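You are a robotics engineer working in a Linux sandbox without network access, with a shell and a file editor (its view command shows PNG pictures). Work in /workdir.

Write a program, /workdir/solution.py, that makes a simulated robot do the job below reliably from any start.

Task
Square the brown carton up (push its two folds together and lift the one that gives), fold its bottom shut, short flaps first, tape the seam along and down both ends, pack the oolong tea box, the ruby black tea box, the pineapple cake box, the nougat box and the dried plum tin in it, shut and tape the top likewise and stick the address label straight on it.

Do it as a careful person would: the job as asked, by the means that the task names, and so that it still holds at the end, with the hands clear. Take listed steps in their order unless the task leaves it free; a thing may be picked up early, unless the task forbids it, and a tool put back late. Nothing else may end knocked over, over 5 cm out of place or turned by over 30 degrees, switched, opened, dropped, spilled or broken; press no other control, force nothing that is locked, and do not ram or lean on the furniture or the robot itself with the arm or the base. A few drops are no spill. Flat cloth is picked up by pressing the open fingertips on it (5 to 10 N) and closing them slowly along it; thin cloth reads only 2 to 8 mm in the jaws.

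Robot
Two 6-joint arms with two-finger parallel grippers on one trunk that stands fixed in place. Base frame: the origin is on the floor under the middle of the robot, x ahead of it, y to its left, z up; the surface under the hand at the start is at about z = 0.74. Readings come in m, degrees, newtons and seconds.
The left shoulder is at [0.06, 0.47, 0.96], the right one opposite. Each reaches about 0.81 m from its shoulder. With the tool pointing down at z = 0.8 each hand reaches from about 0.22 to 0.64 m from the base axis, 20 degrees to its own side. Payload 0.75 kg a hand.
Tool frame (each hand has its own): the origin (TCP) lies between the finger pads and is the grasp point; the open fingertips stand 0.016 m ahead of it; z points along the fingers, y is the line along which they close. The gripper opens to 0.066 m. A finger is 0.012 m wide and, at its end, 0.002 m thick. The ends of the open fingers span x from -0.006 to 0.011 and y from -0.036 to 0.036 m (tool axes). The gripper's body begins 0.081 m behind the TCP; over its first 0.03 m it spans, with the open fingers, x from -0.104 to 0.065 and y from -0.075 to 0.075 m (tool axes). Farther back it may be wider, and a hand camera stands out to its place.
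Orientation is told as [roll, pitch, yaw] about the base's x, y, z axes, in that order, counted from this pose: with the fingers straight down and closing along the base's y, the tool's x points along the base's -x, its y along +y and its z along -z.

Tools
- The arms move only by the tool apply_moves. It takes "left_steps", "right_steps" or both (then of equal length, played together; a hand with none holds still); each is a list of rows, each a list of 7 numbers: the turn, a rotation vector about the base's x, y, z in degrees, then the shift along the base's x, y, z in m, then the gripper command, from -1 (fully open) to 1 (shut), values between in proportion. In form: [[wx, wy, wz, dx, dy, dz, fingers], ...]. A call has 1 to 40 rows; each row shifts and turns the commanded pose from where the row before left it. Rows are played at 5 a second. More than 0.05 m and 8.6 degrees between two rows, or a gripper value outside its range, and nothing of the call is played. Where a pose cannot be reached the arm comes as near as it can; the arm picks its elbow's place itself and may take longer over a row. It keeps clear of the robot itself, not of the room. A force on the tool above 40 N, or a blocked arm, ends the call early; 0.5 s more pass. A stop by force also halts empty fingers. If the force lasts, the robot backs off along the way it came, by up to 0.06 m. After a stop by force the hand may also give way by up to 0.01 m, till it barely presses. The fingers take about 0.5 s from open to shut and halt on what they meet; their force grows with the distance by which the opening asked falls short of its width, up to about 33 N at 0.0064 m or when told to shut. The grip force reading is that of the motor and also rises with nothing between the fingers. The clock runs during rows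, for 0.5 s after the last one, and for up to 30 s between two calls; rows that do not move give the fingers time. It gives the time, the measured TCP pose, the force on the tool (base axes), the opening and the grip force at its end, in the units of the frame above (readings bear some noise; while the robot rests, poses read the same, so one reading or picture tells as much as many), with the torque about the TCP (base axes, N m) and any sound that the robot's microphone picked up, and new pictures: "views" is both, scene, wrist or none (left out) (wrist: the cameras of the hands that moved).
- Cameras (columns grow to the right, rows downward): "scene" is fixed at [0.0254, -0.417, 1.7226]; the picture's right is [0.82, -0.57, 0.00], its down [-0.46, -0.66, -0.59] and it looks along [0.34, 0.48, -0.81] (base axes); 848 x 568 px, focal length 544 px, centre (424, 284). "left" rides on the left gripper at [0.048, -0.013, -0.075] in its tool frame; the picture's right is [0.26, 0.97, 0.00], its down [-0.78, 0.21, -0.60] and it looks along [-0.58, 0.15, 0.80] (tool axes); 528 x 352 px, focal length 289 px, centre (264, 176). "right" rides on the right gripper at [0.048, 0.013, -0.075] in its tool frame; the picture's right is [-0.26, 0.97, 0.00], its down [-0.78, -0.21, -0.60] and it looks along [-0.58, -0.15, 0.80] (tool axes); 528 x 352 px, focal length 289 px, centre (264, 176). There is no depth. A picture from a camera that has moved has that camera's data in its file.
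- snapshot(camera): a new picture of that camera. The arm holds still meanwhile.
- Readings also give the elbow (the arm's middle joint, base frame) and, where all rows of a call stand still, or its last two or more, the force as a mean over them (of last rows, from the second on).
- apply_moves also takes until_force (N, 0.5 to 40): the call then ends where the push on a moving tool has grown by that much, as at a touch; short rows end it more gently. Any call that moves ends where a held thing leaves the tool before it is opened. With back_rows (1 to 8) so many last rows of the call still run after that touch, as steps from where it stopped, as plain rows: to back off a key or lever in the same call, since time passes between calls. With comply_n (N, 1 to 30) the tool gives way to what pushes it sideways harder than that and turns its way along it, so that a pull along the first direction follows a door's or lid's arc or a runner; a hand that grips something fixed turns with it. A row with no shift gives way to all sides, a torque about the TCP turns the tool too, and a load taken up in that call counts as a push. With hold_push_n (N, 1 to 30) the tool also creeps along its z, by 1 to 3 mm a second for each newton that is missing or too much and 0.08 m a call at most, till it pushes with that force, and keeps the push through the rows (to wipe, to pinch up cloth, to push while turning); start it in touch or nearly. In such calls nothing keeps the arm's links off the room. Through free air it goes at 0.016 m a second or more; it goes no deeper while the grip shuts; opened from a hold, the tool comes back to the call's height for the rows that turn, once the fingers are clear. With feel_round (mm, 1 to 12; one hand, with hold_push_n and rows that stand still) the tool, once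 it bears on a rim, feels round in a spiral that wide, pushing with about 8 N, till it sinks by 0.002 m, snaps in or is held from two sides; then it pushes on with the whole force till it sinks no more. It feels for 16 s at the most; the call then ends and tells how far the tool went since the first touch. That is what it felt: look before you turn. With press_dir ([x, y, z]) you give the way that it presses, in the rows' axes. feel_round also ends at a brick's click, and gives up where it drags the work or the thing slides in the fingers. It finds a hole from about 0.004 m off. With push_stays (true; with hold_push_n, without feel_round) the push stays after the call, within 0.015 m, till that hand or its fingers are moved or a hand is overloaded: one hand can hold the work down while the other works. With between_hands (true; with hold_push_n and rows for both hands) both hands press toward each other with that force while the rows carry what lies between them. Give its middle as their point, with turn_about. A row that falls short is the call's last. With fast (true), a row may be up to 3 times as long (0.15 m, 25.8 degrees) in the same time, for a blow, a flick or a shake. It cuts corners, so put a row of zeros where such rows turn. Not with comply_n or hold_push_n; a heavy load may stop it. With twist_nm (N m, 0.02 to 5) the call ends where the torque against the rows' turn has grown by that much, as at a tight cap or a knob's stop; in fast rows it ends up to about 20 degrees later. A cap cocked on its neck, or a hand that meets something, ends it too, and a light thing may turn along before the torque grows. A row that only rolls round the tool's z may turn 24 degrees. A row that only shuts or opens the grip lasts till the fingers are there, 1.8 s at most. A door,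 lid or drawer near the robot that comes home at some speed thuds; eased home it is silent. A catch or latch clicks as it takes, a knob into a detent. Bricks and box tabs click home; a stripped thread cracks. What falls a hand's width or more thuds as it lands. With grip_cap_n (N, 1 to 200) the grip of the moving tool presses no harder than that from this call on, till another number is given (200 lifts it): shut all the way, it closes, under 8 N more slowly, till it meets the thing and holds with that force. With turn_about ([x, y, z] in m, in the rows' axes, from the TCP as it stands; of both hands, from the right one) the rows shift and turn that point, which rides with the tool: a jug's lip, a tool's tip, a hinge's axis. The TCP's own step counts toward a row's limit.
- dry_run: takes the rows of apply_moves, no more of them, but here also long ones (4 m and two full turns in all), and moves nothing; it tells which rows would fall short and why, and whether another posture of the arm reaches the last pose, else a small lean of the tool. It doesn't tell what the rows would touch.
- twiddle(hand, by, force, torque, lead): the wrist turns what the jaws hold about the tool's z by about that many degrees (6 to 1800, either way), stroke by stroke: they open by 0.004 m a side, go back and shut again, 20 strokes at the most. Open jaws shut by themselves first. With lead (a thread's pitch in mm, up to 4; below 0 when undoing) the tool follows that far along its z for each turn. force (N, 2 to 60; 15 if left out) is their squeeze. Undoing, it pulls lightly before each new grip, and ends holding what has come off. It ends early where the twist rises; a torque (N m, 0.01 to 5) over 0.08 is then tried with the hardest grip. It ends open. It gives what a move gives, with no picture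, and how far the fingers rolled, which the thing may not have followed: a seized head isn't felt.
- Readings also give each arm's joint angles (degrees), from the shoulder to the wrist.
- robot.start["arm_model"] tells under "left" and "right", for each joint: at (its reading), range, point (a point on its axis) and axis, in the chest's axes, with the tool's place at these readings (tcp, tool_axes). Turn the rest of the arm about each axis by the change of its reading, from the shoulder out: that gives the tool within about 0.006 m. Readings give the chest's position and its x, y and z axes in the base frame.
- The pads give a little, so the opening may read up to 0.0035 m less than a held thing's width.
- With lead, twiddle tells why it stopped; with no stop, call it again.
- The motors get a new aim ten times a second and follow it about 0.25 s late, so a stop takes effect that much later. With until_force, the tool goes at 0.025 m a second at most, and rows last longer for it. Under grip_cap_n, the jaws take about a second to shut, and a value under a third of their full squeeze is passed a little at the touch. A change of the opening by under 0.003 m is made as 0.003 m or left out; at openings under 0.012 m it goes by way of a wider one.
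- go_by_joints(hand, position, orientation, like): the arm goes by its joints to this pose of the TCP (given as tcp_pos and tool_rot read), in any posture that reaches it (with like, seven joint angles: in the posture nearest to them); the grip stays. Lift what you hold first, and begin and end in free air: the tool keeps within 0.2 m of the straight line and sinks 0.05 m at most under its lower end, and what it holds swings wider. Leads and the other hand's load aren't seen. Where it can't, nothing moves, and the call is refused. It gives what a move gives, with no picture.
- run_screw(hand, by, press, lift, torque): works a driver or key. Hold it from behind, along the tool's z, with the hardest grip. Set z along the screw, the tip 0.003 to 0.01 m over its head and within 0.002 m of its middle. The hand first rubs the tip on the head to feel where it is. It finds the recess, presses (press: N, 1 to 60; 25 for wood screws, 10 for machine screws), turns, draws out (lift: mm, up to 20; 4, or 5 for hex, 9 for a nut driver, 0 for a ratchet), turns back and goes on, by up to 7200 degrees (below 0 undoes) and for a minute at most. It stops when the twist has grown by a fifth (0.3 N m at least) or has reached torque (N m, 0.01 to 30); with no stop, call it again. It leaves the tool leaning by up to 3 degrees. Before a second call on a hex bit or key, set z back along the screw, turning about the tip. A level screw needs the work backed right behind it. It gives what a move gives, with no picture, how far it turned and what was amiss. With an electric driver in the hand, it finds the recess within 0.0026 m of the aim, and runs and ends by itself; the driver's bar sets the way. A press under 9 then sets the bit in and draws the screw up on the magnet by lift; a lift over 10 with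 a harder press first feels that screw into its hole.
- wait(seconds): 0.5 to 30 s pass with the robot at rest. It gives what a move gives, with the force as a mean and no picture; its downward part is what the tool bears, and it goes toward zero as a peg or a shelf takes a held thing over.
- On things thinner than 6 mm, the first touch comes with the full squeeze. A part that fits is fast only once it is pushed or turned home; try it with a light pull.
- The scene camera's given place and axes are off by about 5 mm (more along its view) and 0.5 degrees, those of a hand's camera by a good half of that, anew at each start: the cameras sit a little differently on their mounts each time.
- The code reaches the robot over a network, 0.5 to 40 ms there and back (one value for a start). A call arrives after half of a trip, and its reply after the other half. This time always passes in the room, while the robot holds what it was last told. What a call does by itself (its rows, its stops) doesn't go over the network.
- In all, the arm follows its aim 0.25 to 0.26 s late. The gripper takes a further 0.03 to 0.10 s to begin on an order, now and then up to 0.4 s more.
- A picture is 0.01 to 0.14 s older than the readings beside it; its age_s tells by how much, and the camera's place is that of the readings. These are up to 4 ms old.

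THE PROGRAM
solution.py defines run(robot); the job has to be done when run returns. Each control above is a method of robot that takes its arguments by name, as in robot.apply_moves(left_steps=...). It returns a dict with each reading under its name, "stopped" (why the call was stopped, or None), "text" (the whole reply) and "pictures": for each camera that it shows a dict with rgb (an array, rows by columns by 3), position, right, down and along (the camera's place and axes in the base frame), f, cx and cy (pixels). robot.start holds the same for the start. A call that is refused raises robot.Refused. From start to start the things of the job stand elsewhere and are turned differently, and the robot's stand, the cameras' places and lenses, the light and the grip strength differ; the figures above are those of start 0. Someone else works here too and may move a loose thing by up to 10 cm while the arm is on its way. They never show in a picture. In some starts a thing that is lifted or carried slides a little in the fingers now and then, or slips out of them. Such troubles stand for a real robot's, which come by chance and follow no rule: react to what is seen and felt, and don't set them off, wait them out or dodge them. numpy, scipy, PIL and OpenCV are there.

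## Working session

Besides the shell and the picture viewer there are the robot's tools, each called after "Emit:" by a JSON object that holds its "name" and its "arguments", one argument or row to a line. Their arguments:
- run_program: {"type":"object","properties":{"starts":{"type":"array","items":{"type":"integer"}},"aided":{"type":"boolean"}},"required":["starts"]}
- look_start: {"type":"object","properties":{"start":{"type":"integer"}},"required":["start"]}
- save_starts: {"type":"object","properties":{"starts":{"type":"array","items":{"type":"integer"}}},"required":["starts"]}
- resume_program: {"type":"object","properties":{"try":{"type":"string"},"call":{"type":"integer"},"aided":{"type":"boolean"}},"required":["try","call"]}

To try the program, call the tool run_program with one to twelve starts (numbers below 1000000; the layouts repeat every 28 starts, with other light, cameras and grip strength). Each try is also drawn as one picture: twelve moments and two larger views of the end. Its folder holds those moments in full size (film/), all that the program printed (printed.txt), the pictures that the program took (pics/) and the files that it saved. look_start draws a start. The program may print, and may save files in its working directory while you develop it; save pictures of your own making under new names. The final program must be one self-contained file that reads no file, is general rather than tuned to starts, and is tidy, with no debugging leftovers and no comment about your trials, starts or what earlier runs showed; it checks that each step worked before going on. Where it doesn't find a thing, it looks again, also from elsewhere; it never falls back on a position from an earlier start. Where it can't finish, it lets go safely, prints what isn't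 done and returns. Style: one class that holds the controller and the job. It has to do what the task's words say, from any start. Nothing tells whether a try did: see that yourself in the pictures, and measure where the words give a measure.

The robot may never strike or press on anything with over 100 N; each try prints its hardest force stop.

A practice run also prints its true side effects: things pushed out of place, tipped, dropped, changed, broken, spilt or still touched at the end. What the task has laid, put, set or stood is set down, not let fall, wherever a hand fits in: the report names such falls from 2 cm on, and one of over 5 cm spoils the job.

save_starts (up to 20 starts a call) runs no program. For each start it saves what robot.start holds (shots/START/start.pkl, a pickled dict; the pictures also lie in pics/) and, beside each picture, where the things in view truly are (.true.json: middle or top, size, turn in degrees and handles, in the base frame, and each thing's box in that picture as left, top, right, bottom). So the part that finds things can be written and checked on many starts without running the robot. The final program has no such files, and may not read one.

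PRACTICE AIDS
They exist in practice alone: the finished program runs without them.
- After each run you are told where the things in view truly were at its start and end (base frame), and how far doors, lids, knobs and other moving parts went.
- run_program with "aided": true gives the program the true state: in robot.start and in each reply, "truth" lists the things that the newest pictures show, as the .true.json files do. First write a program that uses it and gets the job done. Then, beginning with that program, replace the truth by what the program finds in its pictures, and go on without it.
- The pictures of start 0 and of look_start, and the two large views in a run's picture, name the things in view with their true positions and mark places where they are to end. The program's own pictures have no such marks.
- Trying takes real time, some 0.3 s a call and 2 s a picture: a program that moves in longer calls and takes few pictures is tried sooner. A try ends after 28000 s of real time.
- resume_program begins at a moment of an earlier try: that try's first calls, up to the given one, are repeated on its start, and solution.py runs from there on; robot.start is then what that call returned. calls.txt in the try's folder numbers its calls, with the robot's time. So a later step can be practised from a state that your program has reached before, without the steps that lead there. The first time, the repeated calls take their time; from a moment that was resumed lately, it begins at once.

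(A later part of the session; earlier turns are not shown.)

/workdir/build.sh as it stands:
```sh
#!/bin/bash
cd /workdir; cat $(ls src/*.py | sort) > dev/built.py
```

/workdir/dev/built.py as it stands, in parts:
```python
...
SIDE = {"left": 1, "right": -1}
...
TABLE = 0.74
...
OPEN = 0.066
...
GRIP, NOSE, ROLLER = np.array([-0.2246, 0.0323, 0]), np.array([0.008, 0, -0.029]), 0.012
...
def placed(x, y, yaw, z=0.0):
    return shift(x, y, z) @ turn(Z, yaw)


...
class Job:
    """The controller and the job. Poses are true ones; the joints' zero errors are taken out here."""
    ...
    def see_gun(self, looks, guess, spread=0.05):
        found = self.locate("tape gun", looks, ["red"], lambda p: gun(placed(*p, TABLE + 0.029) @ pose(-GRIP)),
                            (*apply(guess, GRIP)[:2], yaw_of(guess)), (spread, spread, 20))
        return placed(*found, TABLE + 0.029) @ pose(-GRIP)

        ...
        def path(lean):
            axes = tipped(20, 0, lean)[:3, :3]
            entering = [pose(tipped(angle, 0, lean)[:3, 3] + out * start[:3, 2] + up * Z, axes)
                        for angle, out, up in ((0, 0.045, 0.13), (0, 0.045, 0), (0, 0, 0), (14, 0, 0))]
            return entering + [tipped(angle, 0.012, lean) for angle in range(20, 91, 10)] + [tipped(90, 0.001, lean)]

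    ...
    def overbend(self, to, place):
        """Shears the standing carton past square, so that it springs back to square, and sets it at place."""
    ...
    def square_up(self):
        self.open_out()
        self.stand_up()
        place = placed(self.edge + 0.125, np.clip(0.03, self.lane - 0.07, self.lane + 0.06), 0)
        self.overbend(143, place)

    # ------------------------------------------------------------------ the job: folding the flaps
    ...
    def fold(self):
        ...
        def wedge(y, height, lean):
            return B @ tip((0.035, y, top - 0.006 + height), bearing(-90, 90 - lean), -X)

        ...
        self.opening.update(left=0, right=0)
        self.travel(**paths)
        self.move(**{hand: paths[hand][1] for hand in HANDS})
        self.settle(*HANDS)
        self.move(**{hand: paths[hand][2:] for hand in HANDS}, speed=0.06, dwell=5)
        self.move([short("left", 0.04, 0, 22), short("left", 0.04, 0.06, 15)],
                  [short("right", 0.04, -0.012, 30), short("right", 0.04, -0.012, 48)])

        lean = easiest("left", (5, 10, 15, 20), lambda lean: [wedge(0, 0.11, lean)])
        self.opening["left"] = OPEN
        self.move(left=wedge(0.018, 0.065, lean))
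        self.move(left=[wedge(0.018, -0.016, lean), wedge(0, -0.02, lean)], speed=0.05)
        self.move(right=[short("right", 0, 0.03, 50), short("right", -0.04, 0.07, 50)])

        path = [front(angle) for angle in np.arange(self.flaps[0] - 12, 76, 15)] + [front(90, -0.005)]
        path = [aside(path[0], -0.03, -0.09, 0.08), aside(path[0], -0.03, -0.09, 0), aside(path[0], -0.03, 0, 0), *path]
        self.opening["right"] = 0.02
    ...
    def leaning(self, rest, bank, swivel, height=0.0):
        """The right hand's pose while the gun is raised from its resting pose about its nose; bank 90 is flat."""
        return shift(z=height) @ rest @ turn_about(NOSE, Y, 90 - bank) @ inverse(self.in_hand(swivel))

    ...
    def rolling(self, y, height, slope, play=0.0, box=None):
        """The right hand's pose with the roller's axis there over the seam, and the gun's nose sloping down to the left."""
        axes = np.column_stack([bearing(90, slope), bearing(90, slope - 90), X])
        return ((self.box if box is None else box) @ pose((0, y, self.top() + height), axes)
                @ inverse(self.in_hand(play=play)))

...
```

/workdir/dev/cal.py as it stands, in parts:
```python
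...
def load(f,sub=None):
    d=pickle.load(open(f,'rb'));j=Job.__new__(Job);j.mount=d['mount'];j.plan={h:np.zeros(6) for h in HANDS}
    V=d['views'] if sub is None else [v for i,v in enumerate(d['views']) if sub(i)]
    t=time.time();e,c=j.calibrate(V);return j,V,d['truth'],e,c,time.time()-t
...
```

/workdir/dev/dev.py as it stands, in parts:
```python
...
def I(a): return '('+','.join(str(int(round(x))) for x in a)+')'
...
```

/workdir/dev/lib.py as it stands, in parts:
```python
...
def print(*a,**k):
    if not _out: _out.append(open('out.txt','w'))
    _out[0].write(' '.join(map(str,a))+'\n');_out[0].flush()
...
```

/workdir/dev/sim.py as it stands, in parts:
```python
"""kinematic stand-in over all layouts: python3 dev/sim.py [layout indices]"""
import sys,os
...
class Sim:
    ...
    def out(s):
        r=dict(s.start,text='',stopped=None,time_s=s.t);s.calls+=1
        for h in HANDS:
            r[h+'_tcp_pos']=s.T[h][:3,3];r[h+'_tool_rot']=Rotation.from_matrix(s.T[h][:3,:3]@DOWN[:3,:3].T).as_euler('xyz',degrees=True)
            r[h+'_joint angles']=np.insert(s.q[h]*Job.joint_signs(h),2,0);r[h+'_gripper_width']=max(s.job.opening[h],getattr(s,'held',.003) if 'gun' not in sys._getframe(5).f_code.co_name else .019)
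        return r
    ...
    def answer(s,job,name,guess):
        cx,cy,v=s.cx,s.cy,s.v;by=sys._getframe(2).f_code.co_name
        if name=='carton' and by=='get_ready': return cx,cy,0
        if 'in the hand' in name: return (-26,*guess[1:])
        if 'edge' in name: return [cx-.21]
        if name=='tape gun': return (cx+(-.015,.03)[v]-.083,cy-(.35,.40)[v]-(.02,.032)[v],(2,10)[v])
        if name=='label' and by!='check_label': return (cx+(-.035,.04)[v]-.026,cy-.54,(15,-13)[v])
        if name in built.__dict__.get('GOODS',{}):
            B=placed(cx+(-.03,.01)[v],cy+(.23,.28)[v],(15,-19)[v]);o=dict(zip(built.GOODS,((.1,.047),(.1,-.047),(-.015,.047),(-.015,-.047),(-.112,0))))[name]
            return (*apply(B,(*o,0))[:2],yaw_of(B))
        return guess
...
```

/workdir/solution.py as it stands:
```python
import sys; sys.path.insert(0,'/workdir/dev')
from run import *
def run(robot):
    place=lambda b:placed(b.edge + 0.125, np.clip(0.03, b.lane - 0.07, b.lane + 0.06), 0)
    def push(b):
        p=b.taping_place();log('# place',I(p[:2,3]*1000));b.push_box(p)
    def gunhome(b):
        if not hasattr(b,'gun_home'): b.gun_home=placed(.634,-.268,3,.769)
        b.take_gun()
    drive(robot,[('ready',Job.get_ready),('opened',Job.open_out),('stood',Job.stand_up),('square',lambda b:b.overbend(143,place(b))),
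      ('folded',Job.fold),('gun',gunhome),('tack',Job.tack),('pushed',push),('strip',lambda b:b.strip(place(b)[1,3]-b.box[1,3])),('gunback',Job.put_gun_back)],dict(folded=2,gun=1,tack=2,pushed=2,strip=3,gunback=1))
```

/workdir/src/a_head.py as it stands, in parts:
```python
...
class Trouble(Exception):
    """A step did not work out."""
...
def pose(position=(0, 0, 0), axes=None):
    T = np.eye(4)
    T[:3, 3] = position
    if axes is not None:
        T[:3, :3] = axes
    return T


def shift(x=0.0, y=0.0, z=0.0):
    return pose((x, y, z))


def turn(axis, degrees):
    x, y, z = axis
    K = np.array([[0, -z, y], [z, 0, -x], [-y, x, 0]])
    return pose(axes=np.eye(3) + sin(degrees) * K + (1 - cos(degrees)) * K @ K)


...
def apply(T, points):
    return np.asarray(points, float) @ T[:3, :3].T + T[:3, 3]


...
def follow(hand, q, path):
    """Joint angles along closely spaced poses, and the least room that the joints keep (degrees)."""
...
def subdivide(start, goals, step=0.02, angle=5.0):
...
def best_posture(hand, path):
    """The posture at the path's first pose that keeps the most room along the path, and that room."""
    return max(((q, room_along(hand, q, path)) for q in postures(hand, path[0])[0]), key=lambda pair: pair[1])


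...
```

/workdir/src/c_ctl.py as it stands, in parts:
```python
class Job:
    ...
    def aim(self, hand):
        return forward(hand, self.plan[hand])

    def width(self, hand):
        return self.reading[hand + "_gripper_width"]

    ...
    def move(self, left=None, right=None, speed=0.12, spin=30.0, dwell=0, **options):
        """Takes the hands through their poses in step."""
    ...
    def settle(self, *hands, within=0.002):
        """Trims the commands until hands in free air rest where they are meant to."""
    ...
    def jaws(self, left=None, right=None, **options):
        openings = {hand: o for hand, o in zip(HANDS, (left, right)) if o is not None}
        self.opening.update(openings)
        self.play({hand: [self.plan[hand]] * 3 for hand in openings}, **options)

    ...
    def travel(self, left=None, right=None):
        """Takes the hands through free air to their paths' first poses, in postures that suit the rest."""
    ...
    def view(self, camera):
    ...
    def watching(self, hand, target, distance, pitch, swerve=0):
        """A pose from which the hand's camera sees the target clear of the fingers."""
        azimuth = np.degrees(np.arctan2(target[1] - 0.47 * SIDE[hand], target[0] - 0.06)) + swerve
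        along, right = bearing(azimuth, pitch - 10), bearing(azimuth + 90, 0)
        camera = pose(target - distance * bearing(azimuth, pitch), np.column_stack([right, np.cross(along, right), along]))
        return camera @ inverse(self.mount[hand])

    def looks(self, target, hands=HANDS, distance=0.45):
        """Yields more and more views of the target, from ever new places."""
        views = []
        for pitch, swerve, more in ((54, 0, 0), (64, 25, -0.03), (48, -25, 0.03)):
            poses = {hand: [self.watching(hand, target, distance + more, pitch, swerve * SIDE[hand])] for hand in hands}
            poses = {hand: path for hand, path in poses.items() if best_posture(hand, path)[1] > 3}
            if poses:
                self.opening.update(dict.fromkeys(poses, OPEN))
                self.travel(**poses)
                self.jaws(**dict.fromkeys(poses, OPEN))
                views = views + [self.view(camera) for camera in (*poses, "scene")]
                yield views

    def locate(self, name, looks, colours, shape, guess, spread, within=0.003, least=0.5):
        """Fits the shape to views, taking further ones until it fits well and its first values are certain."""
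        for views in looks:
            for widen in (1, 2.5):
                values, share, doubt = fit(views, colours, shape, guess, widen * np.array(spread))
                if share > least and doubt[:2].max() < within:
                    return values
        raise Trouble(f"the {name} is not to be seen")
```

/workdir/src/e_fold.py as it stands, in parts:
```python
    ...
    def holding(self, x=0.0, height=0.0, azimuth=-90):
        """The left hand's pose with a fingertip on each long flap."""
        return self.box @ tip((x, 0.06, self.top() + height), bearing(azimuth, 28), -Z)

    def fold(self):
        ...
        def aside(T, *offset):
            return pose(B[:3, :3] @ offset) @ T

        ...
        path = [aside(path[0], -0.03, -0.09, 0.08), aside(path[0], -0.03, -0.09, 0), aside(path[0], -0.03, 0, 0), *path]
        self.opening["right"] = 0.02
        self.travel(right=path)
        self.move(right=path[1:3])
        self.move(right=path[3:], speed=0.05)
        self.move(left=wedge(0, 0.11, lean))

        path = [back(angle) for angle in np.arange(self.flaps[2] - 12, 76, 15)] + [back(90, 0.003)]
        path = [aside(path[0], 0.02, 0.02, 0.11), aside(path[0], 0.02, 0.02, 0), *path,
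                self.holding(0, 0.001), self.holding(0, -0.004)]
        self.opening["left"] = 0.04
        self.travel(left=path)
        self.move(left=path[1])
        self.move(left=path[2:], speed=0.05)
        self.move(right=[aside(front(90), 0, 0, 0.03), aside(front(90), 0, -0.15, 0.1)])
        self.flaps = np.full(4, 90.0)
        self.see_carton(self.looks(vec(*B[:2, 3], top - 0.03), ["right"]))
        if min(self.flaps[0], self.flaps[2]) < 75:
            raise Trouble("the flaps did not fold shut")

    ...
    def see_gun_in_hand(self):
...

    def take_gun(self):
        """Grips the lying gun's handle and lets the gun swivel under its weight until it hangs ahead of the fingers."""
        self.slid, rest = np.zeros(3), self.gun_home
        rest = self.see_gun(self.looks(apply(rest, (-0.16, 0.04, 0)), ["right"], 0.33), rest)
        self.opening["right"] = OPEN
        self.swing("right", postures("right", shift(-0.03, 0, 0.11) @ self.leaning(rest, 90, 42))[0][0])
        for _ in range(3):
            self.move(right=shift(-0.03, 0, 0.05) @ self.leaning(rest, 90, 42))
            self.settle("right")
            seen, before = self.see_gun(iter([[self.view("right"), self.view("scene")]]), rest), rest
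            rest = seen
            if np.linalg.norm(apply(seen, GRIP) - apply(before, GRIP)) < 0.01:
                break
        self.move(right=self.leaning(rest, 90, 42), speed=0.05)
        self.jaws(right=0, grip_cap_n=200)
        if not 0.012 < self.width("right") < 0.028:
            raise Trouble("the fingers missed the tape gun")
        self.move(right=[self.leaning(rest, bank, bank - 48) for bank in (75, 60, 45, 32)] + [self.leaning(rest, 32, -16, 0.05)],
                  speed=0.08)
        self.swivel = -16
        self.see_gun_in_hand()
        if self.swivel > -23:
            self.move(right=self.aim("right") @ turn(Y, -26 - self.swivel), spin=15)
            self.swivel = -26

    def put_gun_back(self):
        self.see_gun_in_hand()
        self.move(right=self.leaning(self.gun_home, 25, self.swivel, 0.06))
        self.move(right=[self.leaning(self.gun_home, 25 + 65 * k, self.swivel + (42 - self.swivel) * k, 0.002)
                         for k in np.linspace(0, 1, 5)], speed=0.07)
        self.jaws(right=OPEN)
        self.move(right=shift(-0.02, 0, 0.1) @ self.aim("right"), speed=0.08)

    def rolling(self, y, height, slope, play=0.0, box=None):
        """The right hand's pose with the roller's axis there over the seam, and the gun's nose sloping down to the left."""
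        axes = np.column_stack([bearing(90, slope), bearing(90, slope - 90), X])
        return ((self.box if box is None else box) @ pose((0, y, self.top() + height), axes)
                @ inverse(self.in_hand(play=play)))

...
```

```bash
cd /workdir && cat dev/steps.py dev/dev.py dev/draw.py; ls runs | tail -15
```

```text
from dev import *
L=.1135
def turnover(b,goal):
    W=.02;b.opening.update(left=W,right=W)
    def grab(h,C,a,gap):
        s=SIDE[h]
        T=turn(Z,42*s)@tip((0,0,0),(0,-s,0),Z)
        T=pose(-T[:3,1]*(W/2+.002)*np.sign(T[1,1]*-s))@T
        return C@turn(Y,50+a)@shift(y=s*(L+gap))@T
    B=b.box();pen=.010
    for z0,z1,B1 in((.848,.8185,B),(.8185,.8105,goal)):
        C=B@shift(z=z0);D=B1@shift(z=z1-.002);d=difference(B,B1)
        P={h:[grab(h,C,0,-pen)]+[grab(h,advanced(B,d*a/90)@shift(z=.895),a,-pen) for a in range(0,91,10)]+[grab(h,D,90,-pen)] for h in HANDS}
        if z0>.84:
            for h in HANDS: b.reach(h,shift(z=.08)@grab(h,C,0,.04),[grab(h,C,0,.025)]+P[h])
        b.go(**{h:grab(h,C,0,.02) for h in HANDS});b.settle(*HANDS)
        b.go('squeeze',**{h:P[h][0] for h in HANDS},speed=.03)
        b.go('turn',**{h:P[h][1:] for h in HANDS},speed=.06,spin=25);b.see()
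        b.go(**{h:[grab(h,D,90,.02)] for h in HANDS},speed=.05)
        if z0>.84: b.go(**{h:[grab(h,B@shift(z=.85),a,.025) for a in range(90,-1,-15)] for h in HANDS})
    b.go('up',**{h:[shift(z=.16)@grab(h,D,90,.04)] for h in HANDS});b.see()
def splay(b,B):
    Hh=.845
    b.opening.update(left=OPEN,right=OPEN)
    short=lambda h,d,z:B@tip((0,SIDE[h]*(.11-d),Hh+z),(0,-SIDE[h]*cos(62),-sin(62)),-Z)
    for h in HANDS: b.reach(h,short(h,.035,.13),[short(h,-.052,-.025)])
    path=((.03,.058),(-.02,.05),(-.045,.025),(-.052,-.012))
    b.go('short',**{h:[short(h,d,z) for d,z in path] for h in HANDS},speed=.06,dwell=8);b.see()
    b.go('up',**{h:[short(h,-.055,.04),short(h,-.055,.11)] for h in HANDS});b.see()
    lng=lambda h,d,z:B@tip((SIDE[h]*(.075-d),SIDE[h]*.005,Hh+z),(0,-SIDE[h]*cos(45),-sin(45)),-Z)
    b.opening.update(left=0,right=0)
    b.go('over',**{h:lng(h,.03,.11) for h in HANDS})
    b.go('long',**{h:[lng(h,d,z) for d,z in path] for h in HANDS},speed=.06,dwell=8);b.see()
    b.go('up',**{h:[lng(h,-.055,.04),lng(h,-.055,.11),shift(0,SIDE[h]*.2,0)@lng(h,0.075,.15)] for h in HANDS});b.see()
GOODS=[('oolong tea box',.038,.043,-.050),('ruby black tea box',.038,.043,.050),('pineapple cake box',.034,-.042,-.069),('nougat box',.034,-.042,.005),('dried plum tin',.038,-.040,.074)]
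def pack(b,B0,caps):
    for (name,h,x,y),cap in zip(GOODS,caps):
        B=B0 if FAKE else upright(b);t=b.truth[name];c=vec(*t['centre']);A=pose(c)@turn(Z,wrap(t['yaw']+90,180))
        lean=17*min(1,abs(y)/.05+.4);side=1 if y>.02 else -1
        held=pose((0,0,h/2-.006))@turn(Y,-lean)@DOWN
        pick=A@held
        yh=np.clip(y,-.035,.052);tilt=-17*np.sign(x)
        def at(x1,y,z): return B@shift(x1,y,.7475+z)@turn_about((-.026*np.sign(x),0,0),Y,tilt)@shift(z=h/2)@turn(Z,90*side)@held
        route=[shift(z=.16)@pick,at(0,yh,.15),at(x*.5,yh,.05),at(x,y,.02),at(x,y,-.001)]
        b.opening['left']=OPEN
        b.reach('left',shift(z=.15)@pick,[pick]+route);b.see()
        b.go(left=shift(z=.035)@pick);b.settle('left')
        b.go('down',left=pick,speed=.06)
        b.jaws(left=0,grip_cap_n=cap);b.st('grip',['left']);log(b.reading['left_grasp_force'])
        b.go(left=route[0]);b.see()
        b.go('carry',left=route[1],spin=35);b.see()
        b.go('in',left=route[2:],speed=.06);b.see()
        b.jaws(left=b.width('left')+.009);b.see()
        b.go('out',left=[at(x,y,.03),at(x*.5,yh,.06),at(0,yh,.15)],speed=.08);b.see()
    b.go('away',left=shift(0,.2,.03)@b.aim('left'));b.see(pic=True)
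def bearing(azimuth,pitch): return vec(cos(azimuth)*cos(pitch),sin(azimuth)*cos(pitch),-sin(pitch))
def hold_pose(B,H,n=0,z=0,az=0): return B@tip((n,.06,H+z),bearing(-90-az,28),-Z)
def close(b,B,H,start,pic=True):
    S=H-.006
    def short(h,d,z,lean):
        s=SIDE[h];return B@tip((0,s*(.11-d),S+z),bearing(-90*s,90-lean),-X)
    first=[(-.085,.02,45),(-.045,.032,45)] if start<-30 else [(-.04,.05,30)]
    path=first+[(-.01,.052,30),(.03,.052,22),(.04,.025,22),(.04,-.012,22),(.036,-.04,22)]
    P={h:[short(h,*p) for p in path] for h in HANDS}
    b.opening.update(left=0,right=0)
    for h in HANDS: b.reach(h,shift(z=.10)@P[h][0],P[h])
    b.go('out',**{h:P[h][0] for h in HANDS});b.settle(*HANDS)
    b.go('short',**{h:P[h][1:] for h in HANDS},speed=.06,dwell=5);b.see()
    wedge=lambda y,z:B@tip((.035,y,S+z),bearing(-90,85),-X)
    b.go('rise',left=[short('left',.04,0,22),short('left',.04,.06,15)],right=[short('right',.04,-.012,30),short('right',.04,-.012,48)]);b.see()
    b.opening['left']=OPEN
    b.go('above',left=wedge(.018,.065))
    b.go('wedge',left=[wedge(.018,-.016),wedge(0,-.02)],speed=.05);b.see(pic=pic)
    def arc(t,r=.052,off=.007): return .0768-r*sin(t)+off*cos(t),H-.0025+r*cos(t)+off*sin(t)
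    def front(t,r=.05,off=.006,dz=0):
        n,z=arc(t,r,off);return B@tip((-n,-.06,z+dz),bearing(70,30),-Z)@turn(Z,ROLL)@shift(y=.011)
    b.go('leave',right=[short('right',0,.03,50),short('right',-.04,.07,50)]);b.see()
    P=[front(t) for t in np.arange(start-10,76,15)]+[front(90,off=-.005)]
    out=B@shift(x=-.03,y=-.09)@inverse(B)@P[0];b.opening['right']=.02
    b.reach('right',shift(z=.08)@out,[out]+P)
    b.go('front',right=[out,B@shift(x=-.03)@inverse(B)@P[0]]);b.see()
    b.go('front',right=P[:-3],speed=.05);b.see(pic=pic)
    b.go('flat',right=P[-3:],speed=.05);b.see(pic=pic)
    b.go('unwedge',left=wedge(0,.11));b.see()
    W=.04;b.opening['left']=W
    def back(t,r=.052,off=.006):
        n,z=arc(t,r,off);return hold_pose(B,0,n+W/2+.003,z,18 if t<70 else 9*(t<85))
    P=[back(t) for t in np.arange(start-10,76,15)]+[back(90,off=.003)]
    out=B@shift(x=.02,y=.02)@inverse(B)@P[0]
    b.reach('left',shift(z=.11)@out,[out]+P)
    b.go('back',left=out);b.see()
    b.go('back',left=P[:-3],speed=.05);b.see(pic=pic)
    b.go('back',left=P[-3:],speed=.05);b.see()
    b.go('slide',left=[hold_pose(B,H,0,.001),hold_pose(B,H,0,-.004)],speed=.05);b.see(pic=pic)
    b.go('free',right=[front(90,dz=.03),B@shift(y=-.15)@inverse(B)@front(90,dz=.1)]);b.see(pic=pic)
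ROLL=45

def boxnow(b,H,fake):
    if FAKE: return fake
    t=b.truth['brown carton'];B=turn(Z,t['yaw']+90);c=vec(*t['centre'])+.0768*B[:3,0]*(1 if H>.9 else -1)
    return shift(c[0],c[1],0)@B
def slip(g,p):
    w=g[:3,2];p0=np.degrees(np.arcsin(g[1,0]));a=turn(w,1)@g
    return turn(w,(p-p0)*np.sign(a[1,0]-g[1,0]))@g
def beta_of(g): return np.degrees(np.arctan2(-g[0,0],g[2,0]))
def take_gun(b):
    t=b.truth[GUN];home=pose(t['centre'])@turn(Z,t['yaw'])@pose(-GC);b.home=home
    pick=home@pose(GH+(.01,0,0))@turn(Y,-48)@DOWN
    b.opening['right']=OPEN
    up=shift(-.03,0,.11)@pick;b.swing('right',postures('right',up)[0][0]);b.st('above',['right'])
    b.go(right=shift(-.02,0,.03)@pick);b.settle('right')
    b.go('down',right=pick,speed=.05);b.jaws(right=0,grip_cap_n=200);b.st('grip',['right'])
    g=inverse(pick)@home;b.gin=g;b.armed=1
    nose=(0.008,0,-.029)
    def lay(bank,be,dz=0): return shift(z=dz)@home@turn_about(nose,Y,90-bank)@inverse(turn(Y,42-be)@g)
    b.go('raise',right=[lay(k,k-48) for k in(75,60,45,32)]+[lay(32,-16,.05)],speed=.08);
    if FAKE: b.gin=turn(Y,58)@g
    b.see()
    be=beta_of(b.gin)
    if be>-23: b.go('tilt',right=b.aim('right')@turn(Y,-(be+26)),spin=15)
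    if FAKE: b.gin=turn(Y,68)@g
    b.see()
def put_gun(b):
    g=b.gin;be=beta_of(g);nose=(0.008,0,-.029);home=b.home
    def lay(bank,be1,dz=0): return shift(z=dz)@home@turn_about(nose,Y,90-bank)@inverse(turn(Y,be-be1)@slip(g,0))
    b.go('hang',right=[lay(25,be,.06)]);b.see()
    b.go('lay',right=[lay(25+65*k,be+(42-be)*k,.002) for k in(0,.25,.5,.75,1)],speed=.07);b.see()
    b.jaws(right=OPEN);b.go('off',right=[shift(-.02,0,.10)@b.aim('right')],speed=.08);b.armed=0;b.see()
def tape(b,B,H,place,back):
    R=.012;b.B=B
    g0=slip(b.gin,0)
    G=lambda y,z,phi,p:b.B@gunframe((0,y,z),phi)@inverse(slip(g0,p))
    b.go('over',right=[G(-.2,H+.06,70,0),G(.005,H+.04,50,0)]);b.see()
    g0=slip(b.gin,0)
    b.go('tack',right=[G(.005,H+.025,50,0),G(.005,H+R-.015,50,0),G(-.085,H+R-.015,50,0)],speed=.04);b.see()
    b.go('snap',right=[G(-.09,H+.03,50,0),G(-.23,H+.06,50,0)],speed=.06);b.see()
    b.go('lift',left=shift(z=.07)@b.aim('left'),speed=.05);b.see(pic=True)
    push=lambda B,y,z:B@tip((0,y,H+z),bearing(-90,35),-Z)
    b.opening['left']=OPEN
    b.go('behind',left=[push(B,L+.03,.05),push(B,L+.025,-.05)],right=shift(y=-.06)@b.aim('right'))
    b.go('push',left=[push(B,L+.006,-.05),push(place,L+.004,-.05)],speed=.05);b.see()
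    b.go('off',left=[push(place,L+.025,-.05),push(place,L+.04,.06)]);b.see(pic=True)
    B=b.B=boxnow(b,H,place)
    hold=lambda z:B@tip((-.055,.06,z),bearing(-35,35),-Z)@turn(Z,HROLL)@shift(y=.011*np.sign(HROLL))
    b.opening['left']=.02
    b.reach('left',hold(H+.05),[hold(H)]);b.go('hold',left=hold(H-.009),speed=.03);b.see();b.save('hold')
    strip(b,H,back)
def strip(b,H,back):
    R=.012;g0=slip(b.gin,0)
    G=lambda y,z,phi,p:b.B@gunframe((0,y,z),phi)@inverse(slip(g0,p))
    b.go('over',right=[G(0,H+.05,45,0),G(L+.035,H+.04,45,0)]);b.see();g0=slip(b.gin,0)
    b.go('over',right=[G(L+.032,H,50,0),G(L+.03,H-.037,68,0)]);b.see()
    b.go('in',right=G(L+R-.012,H-.037,82,6.5),speed=.02,spin=5);b.see()
    b.go('up',right=G(L+R-.012,H-.005,72,6.5),speed=.02);b.see()
    b.go('corner',right=[G(L+R-.008,H+.008,60,6.5),G(L-.005,H+R+.002,50,6.5),G(L-.012,H+R-.01,50,6.5)],speed=.02,spin=15);b.see()
    b.go('top',right=[G(0,H+R-.012,45,6.5),G(-L+.012,H+R-.012,38,6.5)],speed=.04);b.see()
    b.go('ease',right=G(-L+.010,H+R+.006,38,0),speed=.03,spin=8);b.see(pic=True)
    b.go('corner',right=[G(-L-R-.008,H+R+.006,35,0),G(-L-R-.006,H-.008,35,0)],speed=.03);b.see(pic=True)
    b.go('wall',right=[G(-L-R+.012,H-.012,35,-6.5)],speed=.02,spin=6);b.see(pic=True)
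    b.go('down',right=G(-L-R+.012,H-.042,35,-6.5),speed=.02);b.see(pic=True)
    b.go('cut',right=G(-L-R+.010,H-.042,58,-6.5),spin=10);b.see()
    b.go('back',right=G(-L-R-.02,H-.042,40,-3),spin=15);b.see(pic=True)
    b.go('lift',left=[shift(-.03,.05,.06)@b.aim('left'),shift(-.03,.3,.12)@b.aim('left')])
    b.go('push',right=G(-L-R+back,H-.045,40,-6.5),speed=.05);b.see()
    b.go('away',right=[G(-L-R+back-.04,H-.045,40,-6.5),G(-L-R+back-.06,H+.04,50,0)],speed=.08);b.see(pic=True)
HROLL=45
import sys,os,pickle,time
sys.path.insert(0,'/workdir/dev')
from built import *
from PIL import Image
np.set_printoptions(precision=4,suppress=True,linewidth=200)
_out=[]
def log(*a):
    if not _out: _out.append(open('out.txt','w'))
    _out[0].write(' '.join(map(str,a))+'\n');_out[0].flush()
def I(a): return '('+','.join(str(int(round(x))) for x in a)+')'
FAKE=bool(os.environ.get('FAKE'))
GUN='red tape gun';GC=vec(-.1415,.0505,0);GH=vec(-.2346,.0323,0)
class Dev(Job):
    def __init__(s,robot,state=None):
        s.n=0;s.k=0;s.truth={};s.say=None;s.verbose=True
        super().__init__(robot)
        if state:
            d=pickle.load(open(state if state[0]=='/' else f'/workdir/runs/{state}.pkl','rb'));s.__dict__.update(d['job']);s.k=0;s.recs=[]
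        s.lg=open('log.txt','w');s.note(robot.start)
    def note(s,r):
        if r.get('truth'): s.truth={**s.truth,**{t['name']:t for t in r['truth']}};s.fresh={t['name'] for t in r['truth']}
    def save(s,name):
        j={k:v for k,v in s.__dict__.items() if k not in('robot','lg','reading','told')}
        pickle.dump(dict(job=j,n=s.n,r={k:v for k,v in s.reading.items() if k!='pictures'},truth=s.truth),open(f'st_{name}.pkl','wb'));log('SAVED',name,'call',s.n)
    def call(s,name,**kw):
        r=super().call(name,**kw);s.n+=1;s.note(r)
        s.lg.write(f'--- {s.n} {name} { {k:v for k,v in kw.items() if "steps" not in k} }\n{r["text"]}\n');s.lg.flush()
        ex=[l for l in r['text'].split('\n') if 'stopped' in l or 'out of reach' in l or 'sound' in l or 'heard' in l]
        if ex: log(f'  [{s.n}] !!',' | '.join(ex).replace("the force on the tool changed by as much as was asked; the commanded pose now lies on the row's line, as far along as the tool got",'TOUCH')[:220])
        return r
    def rec(s):
        for h in HANDS:
            q=s.joints(h)-s.zero[h];c=follow(h,q,[s.sent[h]])[0][0];T,ax,pt=links(h,q)
            s.__dict__.setdefault('recs',[]).append((h,q,c,np.cross(ax,T[:3,3]-pt)@s.reading[h+'_force']+ax@s.reading[h+'_wrist_torque']))
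    def st(s,tag='',hands=HANDS):
        o=f'[{s.n}] {s.reading["time_s"]:.0f}s {tag} '
        for h in hands:
            d=difference(s.aim(h),s.where(h));o+=f"{h[0]}:{I(s.where(h)[:3,3]*1000)} "+(f"q{I(s.plan[h])} m{follow(h,s.plan[h],[s.aim(h)])[1]:.0f} " if FAKE else f"e{I(d[3:]*1000)} r{I(d[:3])} F{I(s.reading[h+'_force'])} w{s.width(h)*1000:.0f} ")
        log(o)
    def go(s,tag=None,**kw):
        r=s.move(**kw);s.rec()
        if tag is not None: s.st(tag,[h for h in HANDS if kw.get(h) is not None])
        return r
    def pic(s,cam,name=''):
        r=s.call('snapshot',camera=cam);p=r['pictures'][cam];s.k+=1;name=f'p{s.k:02d}_{name}_{cam}'
        Image.fromarray(p['rgb']).save(name+'.png')
        pickle.dump(dict(pic=p,r={k:v for k,v in s.reading.items() if k!='pictures'},truth=r.get('truth'),zero=s.zero),open(name+'.pkl','wb'))
        return p
    def see(s,tag='',pic=False,cam='scene'):
        s.pic(cam) if pic else s.call('snapshot',camera=cam)
        if FAKE: return
        o='';old=s.__dict__.setdefault('told',{})
        for n,t in sorted(s.truth.items()):
            if n not in s.fresh or n==GUN or 'inside' in n: continue
            if 'now' in t:
                if abs(t['now']-old.get(n,90 if 'wall' in n else 0))>1.5: o+=f"{''.join(w[0] for w in n.replace('back','K').split()[2:])}={t['now']:.0f} ";old[n]=t['now']
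            elif 'centre' in t:
                v=vec(*t['centre'],t['yaw']/1000,t.get('tilt',0)/1000)
                if n not in old and n!='brown carton': old[n]=v
                if np.abs(v-old.get(n,0)).max()>.0015: o+=f"{n.split()[-2] if 'box' in n else n.split()[-1]}{I(v*1000)} ";old[n]=v
        o+=s.gunsay() if getattr(s,'armed',0) else ''
        if o: log('     ',tag,o)
    def box(s):
        """frame at the table under the standing carton's middle; x toward its back wall"""
        t=s.truth['brown carton'];B=turn(Z,t['yaw']+90);c=vec(*t['centre'])+.0768*B[:3,0]
        return shift(c[0],c[1],0)@B
    def gunpose(s,h='right'):
        t=s.truth[GUN];c=vec(*t['centre']);hd=vec(*t['handles'][0]);T=s.where(h)
        G0=(T@s.gin)[:3,:3] if getattr(s,'gin',None) is not None else np.column_stack([T[:3,2],T[:3,1],-T[:3,0]])
        vr=lambda w:Rotation.from_rotvec(w,degrees=True).as_matrix()
        def f(w):
            G=vr(w)@G0;e=wrap(np.degrees(np.arctan2(G[1,0],G[0,0]))-t['yaw'])
            return np.r_[(G@(GC-GH)-(c-hd))/.0005,(np.degrees(np.arccos(np.clip(G[2,2],-1,1)))-t['tilt'])/.4,e*np.hypot(G[0,0],G[1,0])/.4*(abs(G[2,0])<.9),w/8]
        G=vr(least_squares(f,np.zeros(3)).x)@G0;G=pose((c-G@GC+hd-G@GH)/2,G);s.gin=inverse(T)@G
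        return G
    def gunsay(s):
        if FAKE or GUN not in s.fresh: return 'no gun'
        G=s.gunpose();Gi=s.gin;B=getattr(s,'B',np.eye(4));L=inverse(B)@G
        return f"GUN {I(L[:3,3]*1000)} phi={np.degrees(np.arctan2(-L[2,0],L[1,0])):.0f} bank={np.degrees(np.arcsin(L[2,2])):.0f} skew={np.degrees(np.arcsin(-L[1,2])):.0f} | b={np.degrees(np.arctan2(-Gi[0,0],Gi[2,0])):.0f} p={np.degrees(np.arcsin(Gi[1,0])):.1f} in{I(Gi[:3,3]*1000)}"
    def reach(s,h,goal,then=(),tag='reach'):
        qs,room=follow(h,s.plan[h],subdivide(s.aim(h),[goal,*then]))
        if room>5 and min(abs(q[4]) for q in qs[:len(subdivide(s.aim(h),[goal]))])>10: return s.go(tag,**{h:goal})
        q=max(postures(h,goal)[0],key=lambda q:follow(h,q,subdivide(goal,[goal,*then]))[1]);s.swing(h,q);s.st(tag+' by joints',[h])
def gunframe(p,phi):
    """gun pose in a carton frame for travel toward -y"""
    return pose(p,np.column_stack([vec(0,cos(phi),-sin(phi)),vec(0,sin(phi),cos(phi)),X]))

def upright(b):
    t=b.truth['brown carton inside'];return shift(*t['top'][:2],0)@turn(Z,wrap(t['yaw']+90,180))

def surveyed(robot):
    """Dev with calibration; runs the survey unless resumed right after it"""
    import glob
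    if robot.start['time_s']<1:
        b=Dev(robot);views=b.survey();pickle.dump(dict(views=views,mount=b.mount,truth=b.truth),open('survey.pkl','wb'));b.save('surveyed')
    else:
        d=find(robot,'surveyed');b=Dev(robot,d+'/st_surveyed');views=pickle.load(open(f'/workdir/runs/{d}/survey.pkl','rb'))['views']
    if not FAKE: b.calibrate(views)
    return b
def find(robot,name='*'):
    import glob
    for f in sorted(glob.glob(f'/workdir/runs/*/st_{name}.pkl'),reverse=True):
        r=pickle.load(open(f,'rb')).get('r')
        if r and abs(r['time_s']-robot.start['time_s'])<.3 and all(np.allclose(r[h+'_tcp_pos'],robot.start[h+'_tcp_pos'],atol=3e-4) for h in HANDS):
            return f.split('/')[-2] if name!='*' else f[14:-4]
    raise Exception('no saved state')
from dev import *
from PIL import ImageDraw
def overlay(views,parts,colours=None,w=350,cols=4,out='/workdir/v/m.png',pad=25,add=None):
    ims=add if add is not None else []
    for v in views:
        m=silhouette(v,parts)
        if m.sum()<30: continue
        ys,xs=np.nonzero(m);cx,cy=(xs.min()+xs.max())/2,(ys.min()+ys.max())/2;r=max(np.ptp(xs),np.ptp(ys))/2+pad;k=w/(2*r)
        A=np.array([[k,0,(r-cx)*k],[0,k,(r-cy)*k]])
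        srcs=[v['rgb']]+([np.uint8(np.dstack([evidence(v,colours)]*3)*100+120)] if colours else [])
        for src in srcs:
            im=cv2.warpAffine(src,A,(w,w),flags=cv2.INTER_CUBIC);px,hs=outlines(v,parts)
            for h in hs: cv2.polylines(im,[np.int32((px[h]@A[:,:2].T+A[:,2])*16)],True,(0,80,255),1,cv2.LINE_AA,4)
            ims.append(im)
    if add is None: sheet(ims,cols,out)
    return ims
def sheet(ims,cols=4,out='/workdir/v/m.png'):
    h,w=ims[0].shape[:2];M=np.zeros((h*-(-len(ims)//cols),w*cols,3),np.uint8)
    for i,im in enumerate(ims): M[h*(i//cols):h*(i//cols+1),w*(i%cols):w*(i%cols+1)]=im
    Image.fromarray(M).save(out)
055_start0
056_start0
057_start0
058_start0
059_start0
059_start16
059_start23
059_start4
060_start0
061_start0
062_start0
063_start0
064_start0
065_start0
066_start0
```

View /workdir/start0/pics/000_scene.png

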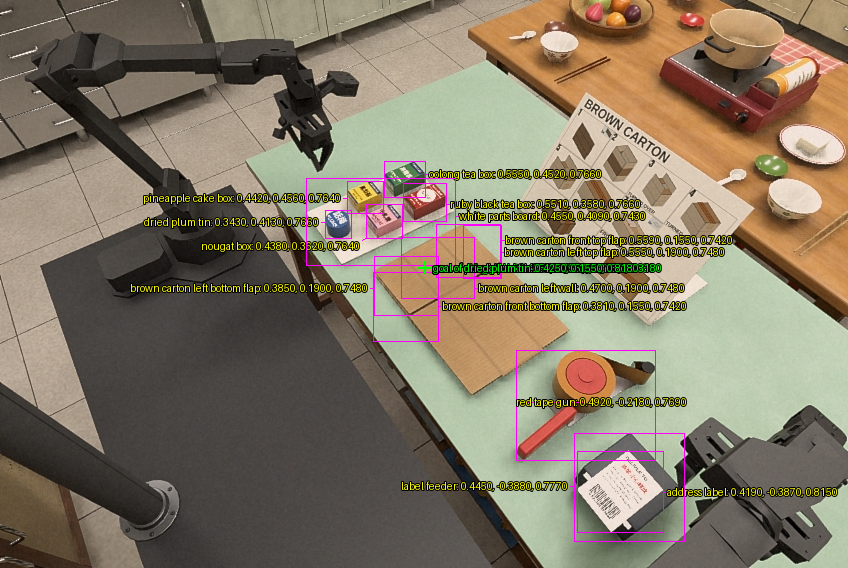

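```bash
cd /workdir && python3 - <<'E'
import re
s=open('dev/sim.py').read()
s=s.replace("r[h+'_gripper_width']=max(s.job.opening[h],getattr(s,'held',.003) if 'gun' not in sys._getframe(5).f_code.co_name else .019)",
"r[h+'_gripper_width']=max(s.job.opening[h],held)")
s=s.replace("r=dict(s.start,text='',stopped=None,time_s=s.t);s.calls+=1",
"r=dict(s.start,text='',stopped=None,time_s=s.t);s.calls+=1\n        st=[];f=sys._getframe()\n        while f: st.append(f.f_code.co_name);f=f.f_back\n        held=.019 if any('gun' in n or n in('tack','strip') for n in st) else .051 if any('pack' in n for n in st) else .0005 if any('label' in n for n in st) else .003")
open('dev/sim.py','w').write(s)
E
./build.sh; python3 dev/sim.py; grep -n "self.travel(right=path)" dev/built.py
```

```text
0 (0.47, 0.155, 0) 226s 81 calls {} ['FAILED pushed StopIteration() line [1026, 735]'] 1 swings 
1 (0.42, 0.205, 0) 301s 104 calls {'fold:931r': (-2, '(69,-17,137,12,0,33)'), 'fold:932r': (3, '(69,4,121,-14,-5,58)')} [] 2 swings 
2 (0.47, 0.205, 1) 229s 81 calls {'fold:931r': (4, '(66,5,120,148,6,-105)')} ['FAILED pushed StopIteration() line [1026, 735]'] 1 swings 
3 (0.52, 0.155, 0) 174s 61 calls {} ["FAILED folded Trouble('the left hand cannot reach') line [933, 545]"] 2 swings 
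4 (0.52, 0.155, 1) 174s 61 calls {} ["FAILED folded Trouble('the left hand cannot reach') line [933, 545]"] 2 swings 
5 (0.42, 0.055, 1) 163s 58 calls {} ["FAILED folded Trouble('the right hand cannot reach') line [931, 545]"] 0 swings 
6 (0.47, 0.005, 0) 170s 60 calls {} ["FAILED folded Trouble('the left hand cannot reach') line [933, 545]"] 0 swings 
7 (0.47, 0.005, 1) 170s 60 calls {} ["FAILED folded Trouble('the left hand cannot reach') line [933, 545]"] 0 swings 
8 (0.42, 0.105, 0) 164s 58 calls {} ["FAILED folded Trouble('the right hand cannot reach') line [931, 545]"] 0 swings 
930:        self.travel(right=path)
```

```bash
cd /workdir && python3 - <<'E'
s=open('src/d_square.py').read()
s=s.replace('''        place = placed(self.edge + 0.125, np.clip(0.03, self.lane - 0.07, self.lane + 0.06), 0)
        self.overbend(143, place)
''','''        self.overbend(143, self.folding_place())

    def folding_place(self):
        return placed(max(0.385, self.edge + 0.1), np.clip(0.04, self.lane - 0.07, self.lane + 0.08), 0)
''')
open('src/d_square.py','w').write(s)
s=open('solution.py').read()
s=s.replace("place=lambda b:placed(b.edge + 0.125, np.clip(0.03, b.lane - 0.07, b.lane + 0.06), 0)","place=Job.folding_place")
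open('solution.py','w').write(s)
s=open('src/e_fold.py').read()
s=s.replace("(5, 10, 15, 20), lambda lean: [wedge(0, 0.11, lean)]","(5, 10, 15, 20, 25), lambda lean: [wedge(0, 0.11, lean)]")
open('src/e_fold.py','w').write(s)
E
./build.sh; python3 dev/sim.py; sed -n 733,736p dev/built.py; sed -n 1029p dev/built.py
```

```text
0 (0.47, 0.155, 0) 227s 81 calls {} ['FAILED pushed StopIteration() line [1028, 735]'] 1 swings 
1 (0.42, 0.205, 0) 299s 104 calls {'fold:933r': (4, '(66,5,120,148,6,-105)')} [] 1 swings 
2 (0.47, 0.205, 1) 229s 81 calls {'fold:933r': (4, '(66,5,120,148,6,-105)')} ['FAILED pushed StopIteration() line [1028, 735]'] 1 swings 
3 (0.52, 0.155, 0) 177s 62 calls {} ["FAILED folded Trouble('the left hand cannot reach') line [941, 630, 545]"] 2 swings 
4 (0.52, 0.155, 1) 177s 62 calls {} ["FAILED folded Trouble('the left hand cannot reach') line [941, 630, 545]"] 2 swings 
5 (0.42, 0.055, 1) 197s 71 calls {'take_gun:977r': (-1, '(27,8,163,-160,40,176)')} ["FAILED gun Trouble('the right hand cannot reach') line [983, 545]"] 1 swings 
6 (0.47, 0.005, 0) 197s 71 calls {'fold:941l': (-1, '(-21,48,30,-62,93,78)')} ["FAILED gun Trouble('the right hand cannot reach') line [983, 545]"] 1 swings 
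7 (0.47, 0.005, 1) 196s 70 calls {'fold:941l': (-1, '(-21,48,30,-62,93,78)')} ["FAILED gun Trouble('the right hand cannot reach') line [977, 545]"] 1 swings 
8 (0.42, 0.105, 0) 294s 100 calls {} [] 1 swings 
        """Updates the standing carton's place, skew and upper flaps."""
        x, y = self.box[:2, 3]
        found = self.locate("carton", looks or self.looks(vec(x, y, self.top() - 0.02)), ["card"],
                            lambda p: moved(placed(*p[:3], TABLE), carton(p[3], p[4:], self.legs)),
```

```bash
cd /workdir && cat > /tmp/t1.py <<'E'
import sys;sys.path.insert(0,'/workdir/dev')
from dev import *
class J(Job):
    def __init__(s): s.slid=np.zeros(3);s.swivel=-26;s.legs=True
j=J()
for cx,cy in ((.42,.205),(.42,.055),(.47,.005),(.52,.155),(.47,.155),(.52,.055),(.42,.005)):
  for v in (0,1):
    rest=placed(cx+(-.015,.03)[v]-.083,cy-(.35,.40)[v]-(.02,.032)[v],(2,10)[v],TABLE+.029)@pose(-GRIP)
    j.box=placed(max(.385,cx-.11),np.clip(.04,cy-.145,cy+.005),0)
    o=[]
    for l0,l1 in ((0,25),(0,35),(10,35),(10,48),(20,48)):
        P=[shift(z=.1)@j.leaning(rest,90,90-l0)]+[j.leaning(rest,b,b-np.interp(b,(32,90),(l1,l0))) for b in (90,75,60,45,32)]+[j.leaning(rest,32,32-l1,.06),j.leaning(rest,32,-26,.12),j.rolling(-.2,.06,70),j.rolling(.005,.04,50)]
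        q,room=best_posture('right',P);o.append(f'{room:.0f}{"+" if q[4]>0 else "-"}')
    print(cx,cy,v,o,[I(x) for x in follow('right',q,subdivide(P[0],P))[0][::25]])
E
python3 /tmp/t1.py; python3 - <<'E'
import json,glob
for d in sorted(glob.glob('/workdir/shots/*'),key=lambda s:int(s.split('/')[-1])):
    T={}
    for f in glob.glob(d+'/pics/*.true.json'):
        j=json.load(open(f)); j=j if isinstance(j,list) else j.get('things',j)
        for t in j: T[t['name']]=t
    g=lambda n:tuple(round(x,3) for x in T[n]['centre'][:2])+(round(T[n].get('yaw',0)),) if n in T else None
    print(d.split('/')[-1],g('brown carton'),g('red tape gun'),g('label feeder'),g('white parts board'))
E
```

```text
0.42 0.205 0 ['36+', '36+', '27+', '27+', '22+'] ['(57,12,116,-24,43,72)', '(52,8,100,-53,48,78)']
0.42 0.205 1 ['27+', '27+', '23+', '20+', '13+'] ['(44,8,122,-19,35,48)', '(40,6,103,-45,33,60)']
0.42 0.055 0 ['25+', '25+', '13+', '13+', '7+'] ['(38,-6,139,-23,32,54)', '(33,-10,122,-49,31,65)']
0.42 0.055 1 ['11+', '11+', '11+', '3+', '-2+'] ['(19,-5,138,-7,27,14)', '(17,-7,119,-18,19,21)']
0.47 0.005 0 ['17+', '17+', '14+', '9+', '3+'] ['(23,-3,136,-15,29,33)', '(20,-6,117,-36,24,45)']
0.47 0.005 1 ['10+', '10+', '10+', '3+', '1+'] ['(6,2,130,3,28,-6)', '(7,0,111,8,19,-10)', '(46,-3,88,6,49,54)']
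0.52 0.155 0 ['32+', '32+', '30+', '26+', '20+'] ['(41,17,109,-19,40,52)', '(37,15,90,-45,39,61)']
0.52 0.155 1 ['19+', '19+', '19+', '15+', '14+'] ['(28,16,109,-10,36,26)', '(26,16,89,-27,28,34)']
0.47 0.155 0 ['35+', '35+', '25+', '25+', '18+'] ['(46,11,117,-22,39,60)', '(41,8,100,-49,40,69)']
0.47 0.155 1 ['19+', '19+', '19+', '14+', '10+'] ['(32,10,120,-14,33,32)', '(29,8,100,-34,27,44)']
0.52 0.055 0 ['21+', '21+', '21+', '15+', '10+'] ['(27,8,122,-16,33,37)', '(24,6,103,-38,28,50)']
0.52 0.055 1 ['12+', '12+', '12+', '7+', '7+'] ['(13,11,118,-2,32,5)', '(13,10,98,-6,22,8)', '(47,5,78,6,51,55)']
0.42 0.005 0 ['20+', '20+', '10+', '10+', '3+'] ['(28,-11,145,-18,29,40)', '(23,-14,126,-41,25,52)']
0.42 0.005 1 ['9+', '9+', '9+', '0+', '-4+'] ['(7,-7,140,2,26,-4)', '(8,-9,121,5,18,-7)']
0 (0.47, 0.155, -90) (0.492, -0.218, 3) (0.445, -0.388, -91) (0.455, 0.409, -92)
1 (0.423, 0.102, -90) None None (0.411, 0.385, -102)
2 (0.47, 0.155, -90) None None (0.451, 0.433, -91)
3 (0.473, 0.102, -89) None None (0.463, 0.346, -96)
4 (0.47, 0.005, -90) None None (0.472, 0.258, -77)
5 (0.47, 0.105, -90) None None (0.468, 0.338, -86)
6 (0.47, 0.005, -90) None None None
7 (0.47, 0.105, -90) None None (0.437, 0.344, -92)
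8 (0.42, 0.155, -90) None None None
9 (0.52, 0.155, -90) None None None
10 (0.47, 0.105, -90) None None (0.472, 0.366, -93)
11 (0.42, 0.105, -90) None None (0.415, 0.374, -99)
12 (0.52, 0.155, -90) (0.51, -0.213, 7) None (0.506, 0.398, -93)
13 (0.42, 0.155, -90) (0.42, -0.21, 10) None None
14 (0.475, 0.169, -90) (0.489, -0.231, 4) None (0.458, 0.409, -85)
15 (0.42, 0.055, -90) None None (0.404, 0.321, -84)
16 (0.42, 0.205, -90) (0.423, -0.159, 2) None None
17 (0.42, 0.105, -90) None None (0.424, 0.349, -85)
18 (0.42, 0.055, -90) None None (0.418, 0.338, -100)
19 (0.47, 0.105, -90) None None (0.481, 0.378, -109)
20 (0.42, 0.155, -90) (0.42, -0.21, 10) (0.463, -0.376, -85) (0.414, 0.383, -91)
21 (0.52, 0.155, -90) (0.506, -0.223, 2) None (0.489, 0.404, -90)
22 (0.47, 0.155, -90) (0.492, -0.197, 2) None None
23 (0.42, 0.205, -90) (0.41, -0.152, 6) None (0.399, 0.47, -94)
24 (0.42, 0.155, -90) None None (0.431, 0.437, -89)
25 (0.42, 0.055, -90) None None (0.396, 0.297, -91)
26 (0.47, 0.205, -90) (0.497, -0.153, 3) None None
27 None (0.494, -0.161, 9) None (0.446, 0.466, -86)
```

```bash
cd /workdir && python3 - <<'E'
s=open('src/c_ctl.py').read()
old=s[s.index("        for pitch, swerve, more in ((54"):s.index("    def locate")]
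new='''        for pitch, swerve, more in ((54, 0, 0), (64, 25, -0.03), (48, -25, 0.03)):
            poses = {}
            for hand, back in itertools.product(hands, (2, 1, 0)):
                path = [self.watching(hand, target, distance + more + 0.03 * back, pitch - 7 * back, swerve * SIDE[hand])]
                if best_posture(hand, path)[1] > 3:
                    poses[hand] = path
            if poses:
                self.opening.update(dict.fromkeys(poses, OPEN))
                self.travel(**poses)
                self.jaws(**dict.fromkeys(poses, OPEN))
            views = views + [self.view(camera) for camera in (*poses, "scene")]
            yield views

'''
s=s.replace(old,new)
open('src/c_ctl.py','w').write(s)
s=open('src/e_fold.py').read()
s=s.replace('''        path = [aside(path[0], 0.02, 0.02, 0.11), aside(path[0], 0.02, 0.02, 0), *path,
                self.holding(0, 0.001), self.holding(0, -0.004)]
        self.opening["left"] = 0.04
        self.travel(left=path)
        self.move(left=path[1])
        self.move(left=path[2:], speed=0.05)
''','''        path = [aside(path[0], -0.02, 0.09, 0.08), aside(path[0], 0.015, 0.09, 0), aside(path[0], 0.015, 0.02, 0), *path,
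                self.holding(0, 0.001), self.holding(0, -0.004)]
        self.opening["left"] = 0.04
        self.travel(left=path)
        self.move(left=path[1:3])
        self.move(left=path[3:], speed=0.05)
''')
old=s[s.index("    def take_gun"):s.index("    def rolling")]
new='''    def take_gun(self):
        """Grips the lying gun's handle and lets the gun swivel under its weight until it hangs ahead of the fingers."""
        self.slid, rest = np.zeros(3), self.gun_home
        rest = self.see_gun(self.looks(apply(rest, (-0.16, 0.04, 0)), ["right"], 0.33), rest)
        self.opening["right"] = OPEN
        self.travel(right=[self.leaning(rest, 90, 90, 0.1), self.leaning(rest, 32, -3)])
        for _ in range(3):
            self.move(right=self.leaning(rest, 90, 90, 0.06))
            self.settle("right")
            seen, before = self.see_gun(iter([[self.view("right"), self.view("scene")]]), rest), rest
            rest = seen
            if np.linalg.norm(apply(seen, GRIP) - apply(before, GRIP)) < 0.01:
                break
        self.move(right=self.leaning(rest, 90, 90), speed=0.05)
        self.jaws(right=0, grip_cap_n=200)
        if not 0.012 < self.width("right") < 0.028:
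            raise Trouble("the fingers missed the tape gun")
        self.move(right=[self.leaning(rest, bank, 1.6 * bank - 54) for bank in (75, 60, 45, 32)], speed=0.08)
        self.move(right=self.leaning(rest, 32, -3, 0.12))
        self.swivel = -3
        self.see_gun_in_hand()
        self.move(right=self.aim("right") @ turn(Y, -26 - self.swivel), spin=15)
        self.swivel = -26
        self.see_gun_in_hand()

    def put_gun_back(self):
        self.see_gun_in_hand()
        self.move(right=self.leaning(self.gun_home, 15, self.swivel, 0.06))
        self.move(right=[self.leaning(self.gun_home, 15 + 75 * k, self.swivel + (85 - self.swivel) * k, 0.002)
                         for k in np.linspace(0, 1, 6)], speed=0.07)
        self.jaws(right=OPEN)
        self.move(right=shift(z=0.1) @ self.aim("right"), speed=0.08)

'''
s=s.replace(old,new)
open('src/e_fold.py','w').write(s)
s=open('dev/sim.py').read()
s=s.replace("if 'in the hand' in name: return (-26,*guess[1:])","if 'in the hand' in name: return guess")
open('dev/sim.py','w').write(s)
E
./build.sh; python3 dev/sim.py
```

```text
0 (0.47, 0.155, 0) 295s 102 calls {} [] 0 swings 
1 (0.42, 0.205, 0) 301s 106 calls {'fold:936r': (4, '(66,5,120,148,6,-105)')} [] 0 swings 
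2 (0.47, 0.205, 1) 298s 102 calls {'fold:936r': (4, '(66,5,120,148,6,-105)')} [] 0 swings 
3 (0.52, 0.155, 0) 299s 103 calls {'strip:1045r': (3, '(58,34,34,-21,96,53)')} [] 2 swings 
4 (0.52, 0.155, 1) 300s 103 calls {'strip:1045r': (3, '(58,34,34,-21,96,53)')} [] 2 swings 
5 (0.42, 0.055, 1) 295s 102 calls {} [] 0 swings 
6 (0.47, 0.005, 0) 293s 102 calls {} [] 0 swings 
7 (0.47, 0.005, 1) 294s 102 calls {} [] 0 swings 
8 (0.42, 0.105, 0) 296s 102 calls {} [] 0 swings 
```

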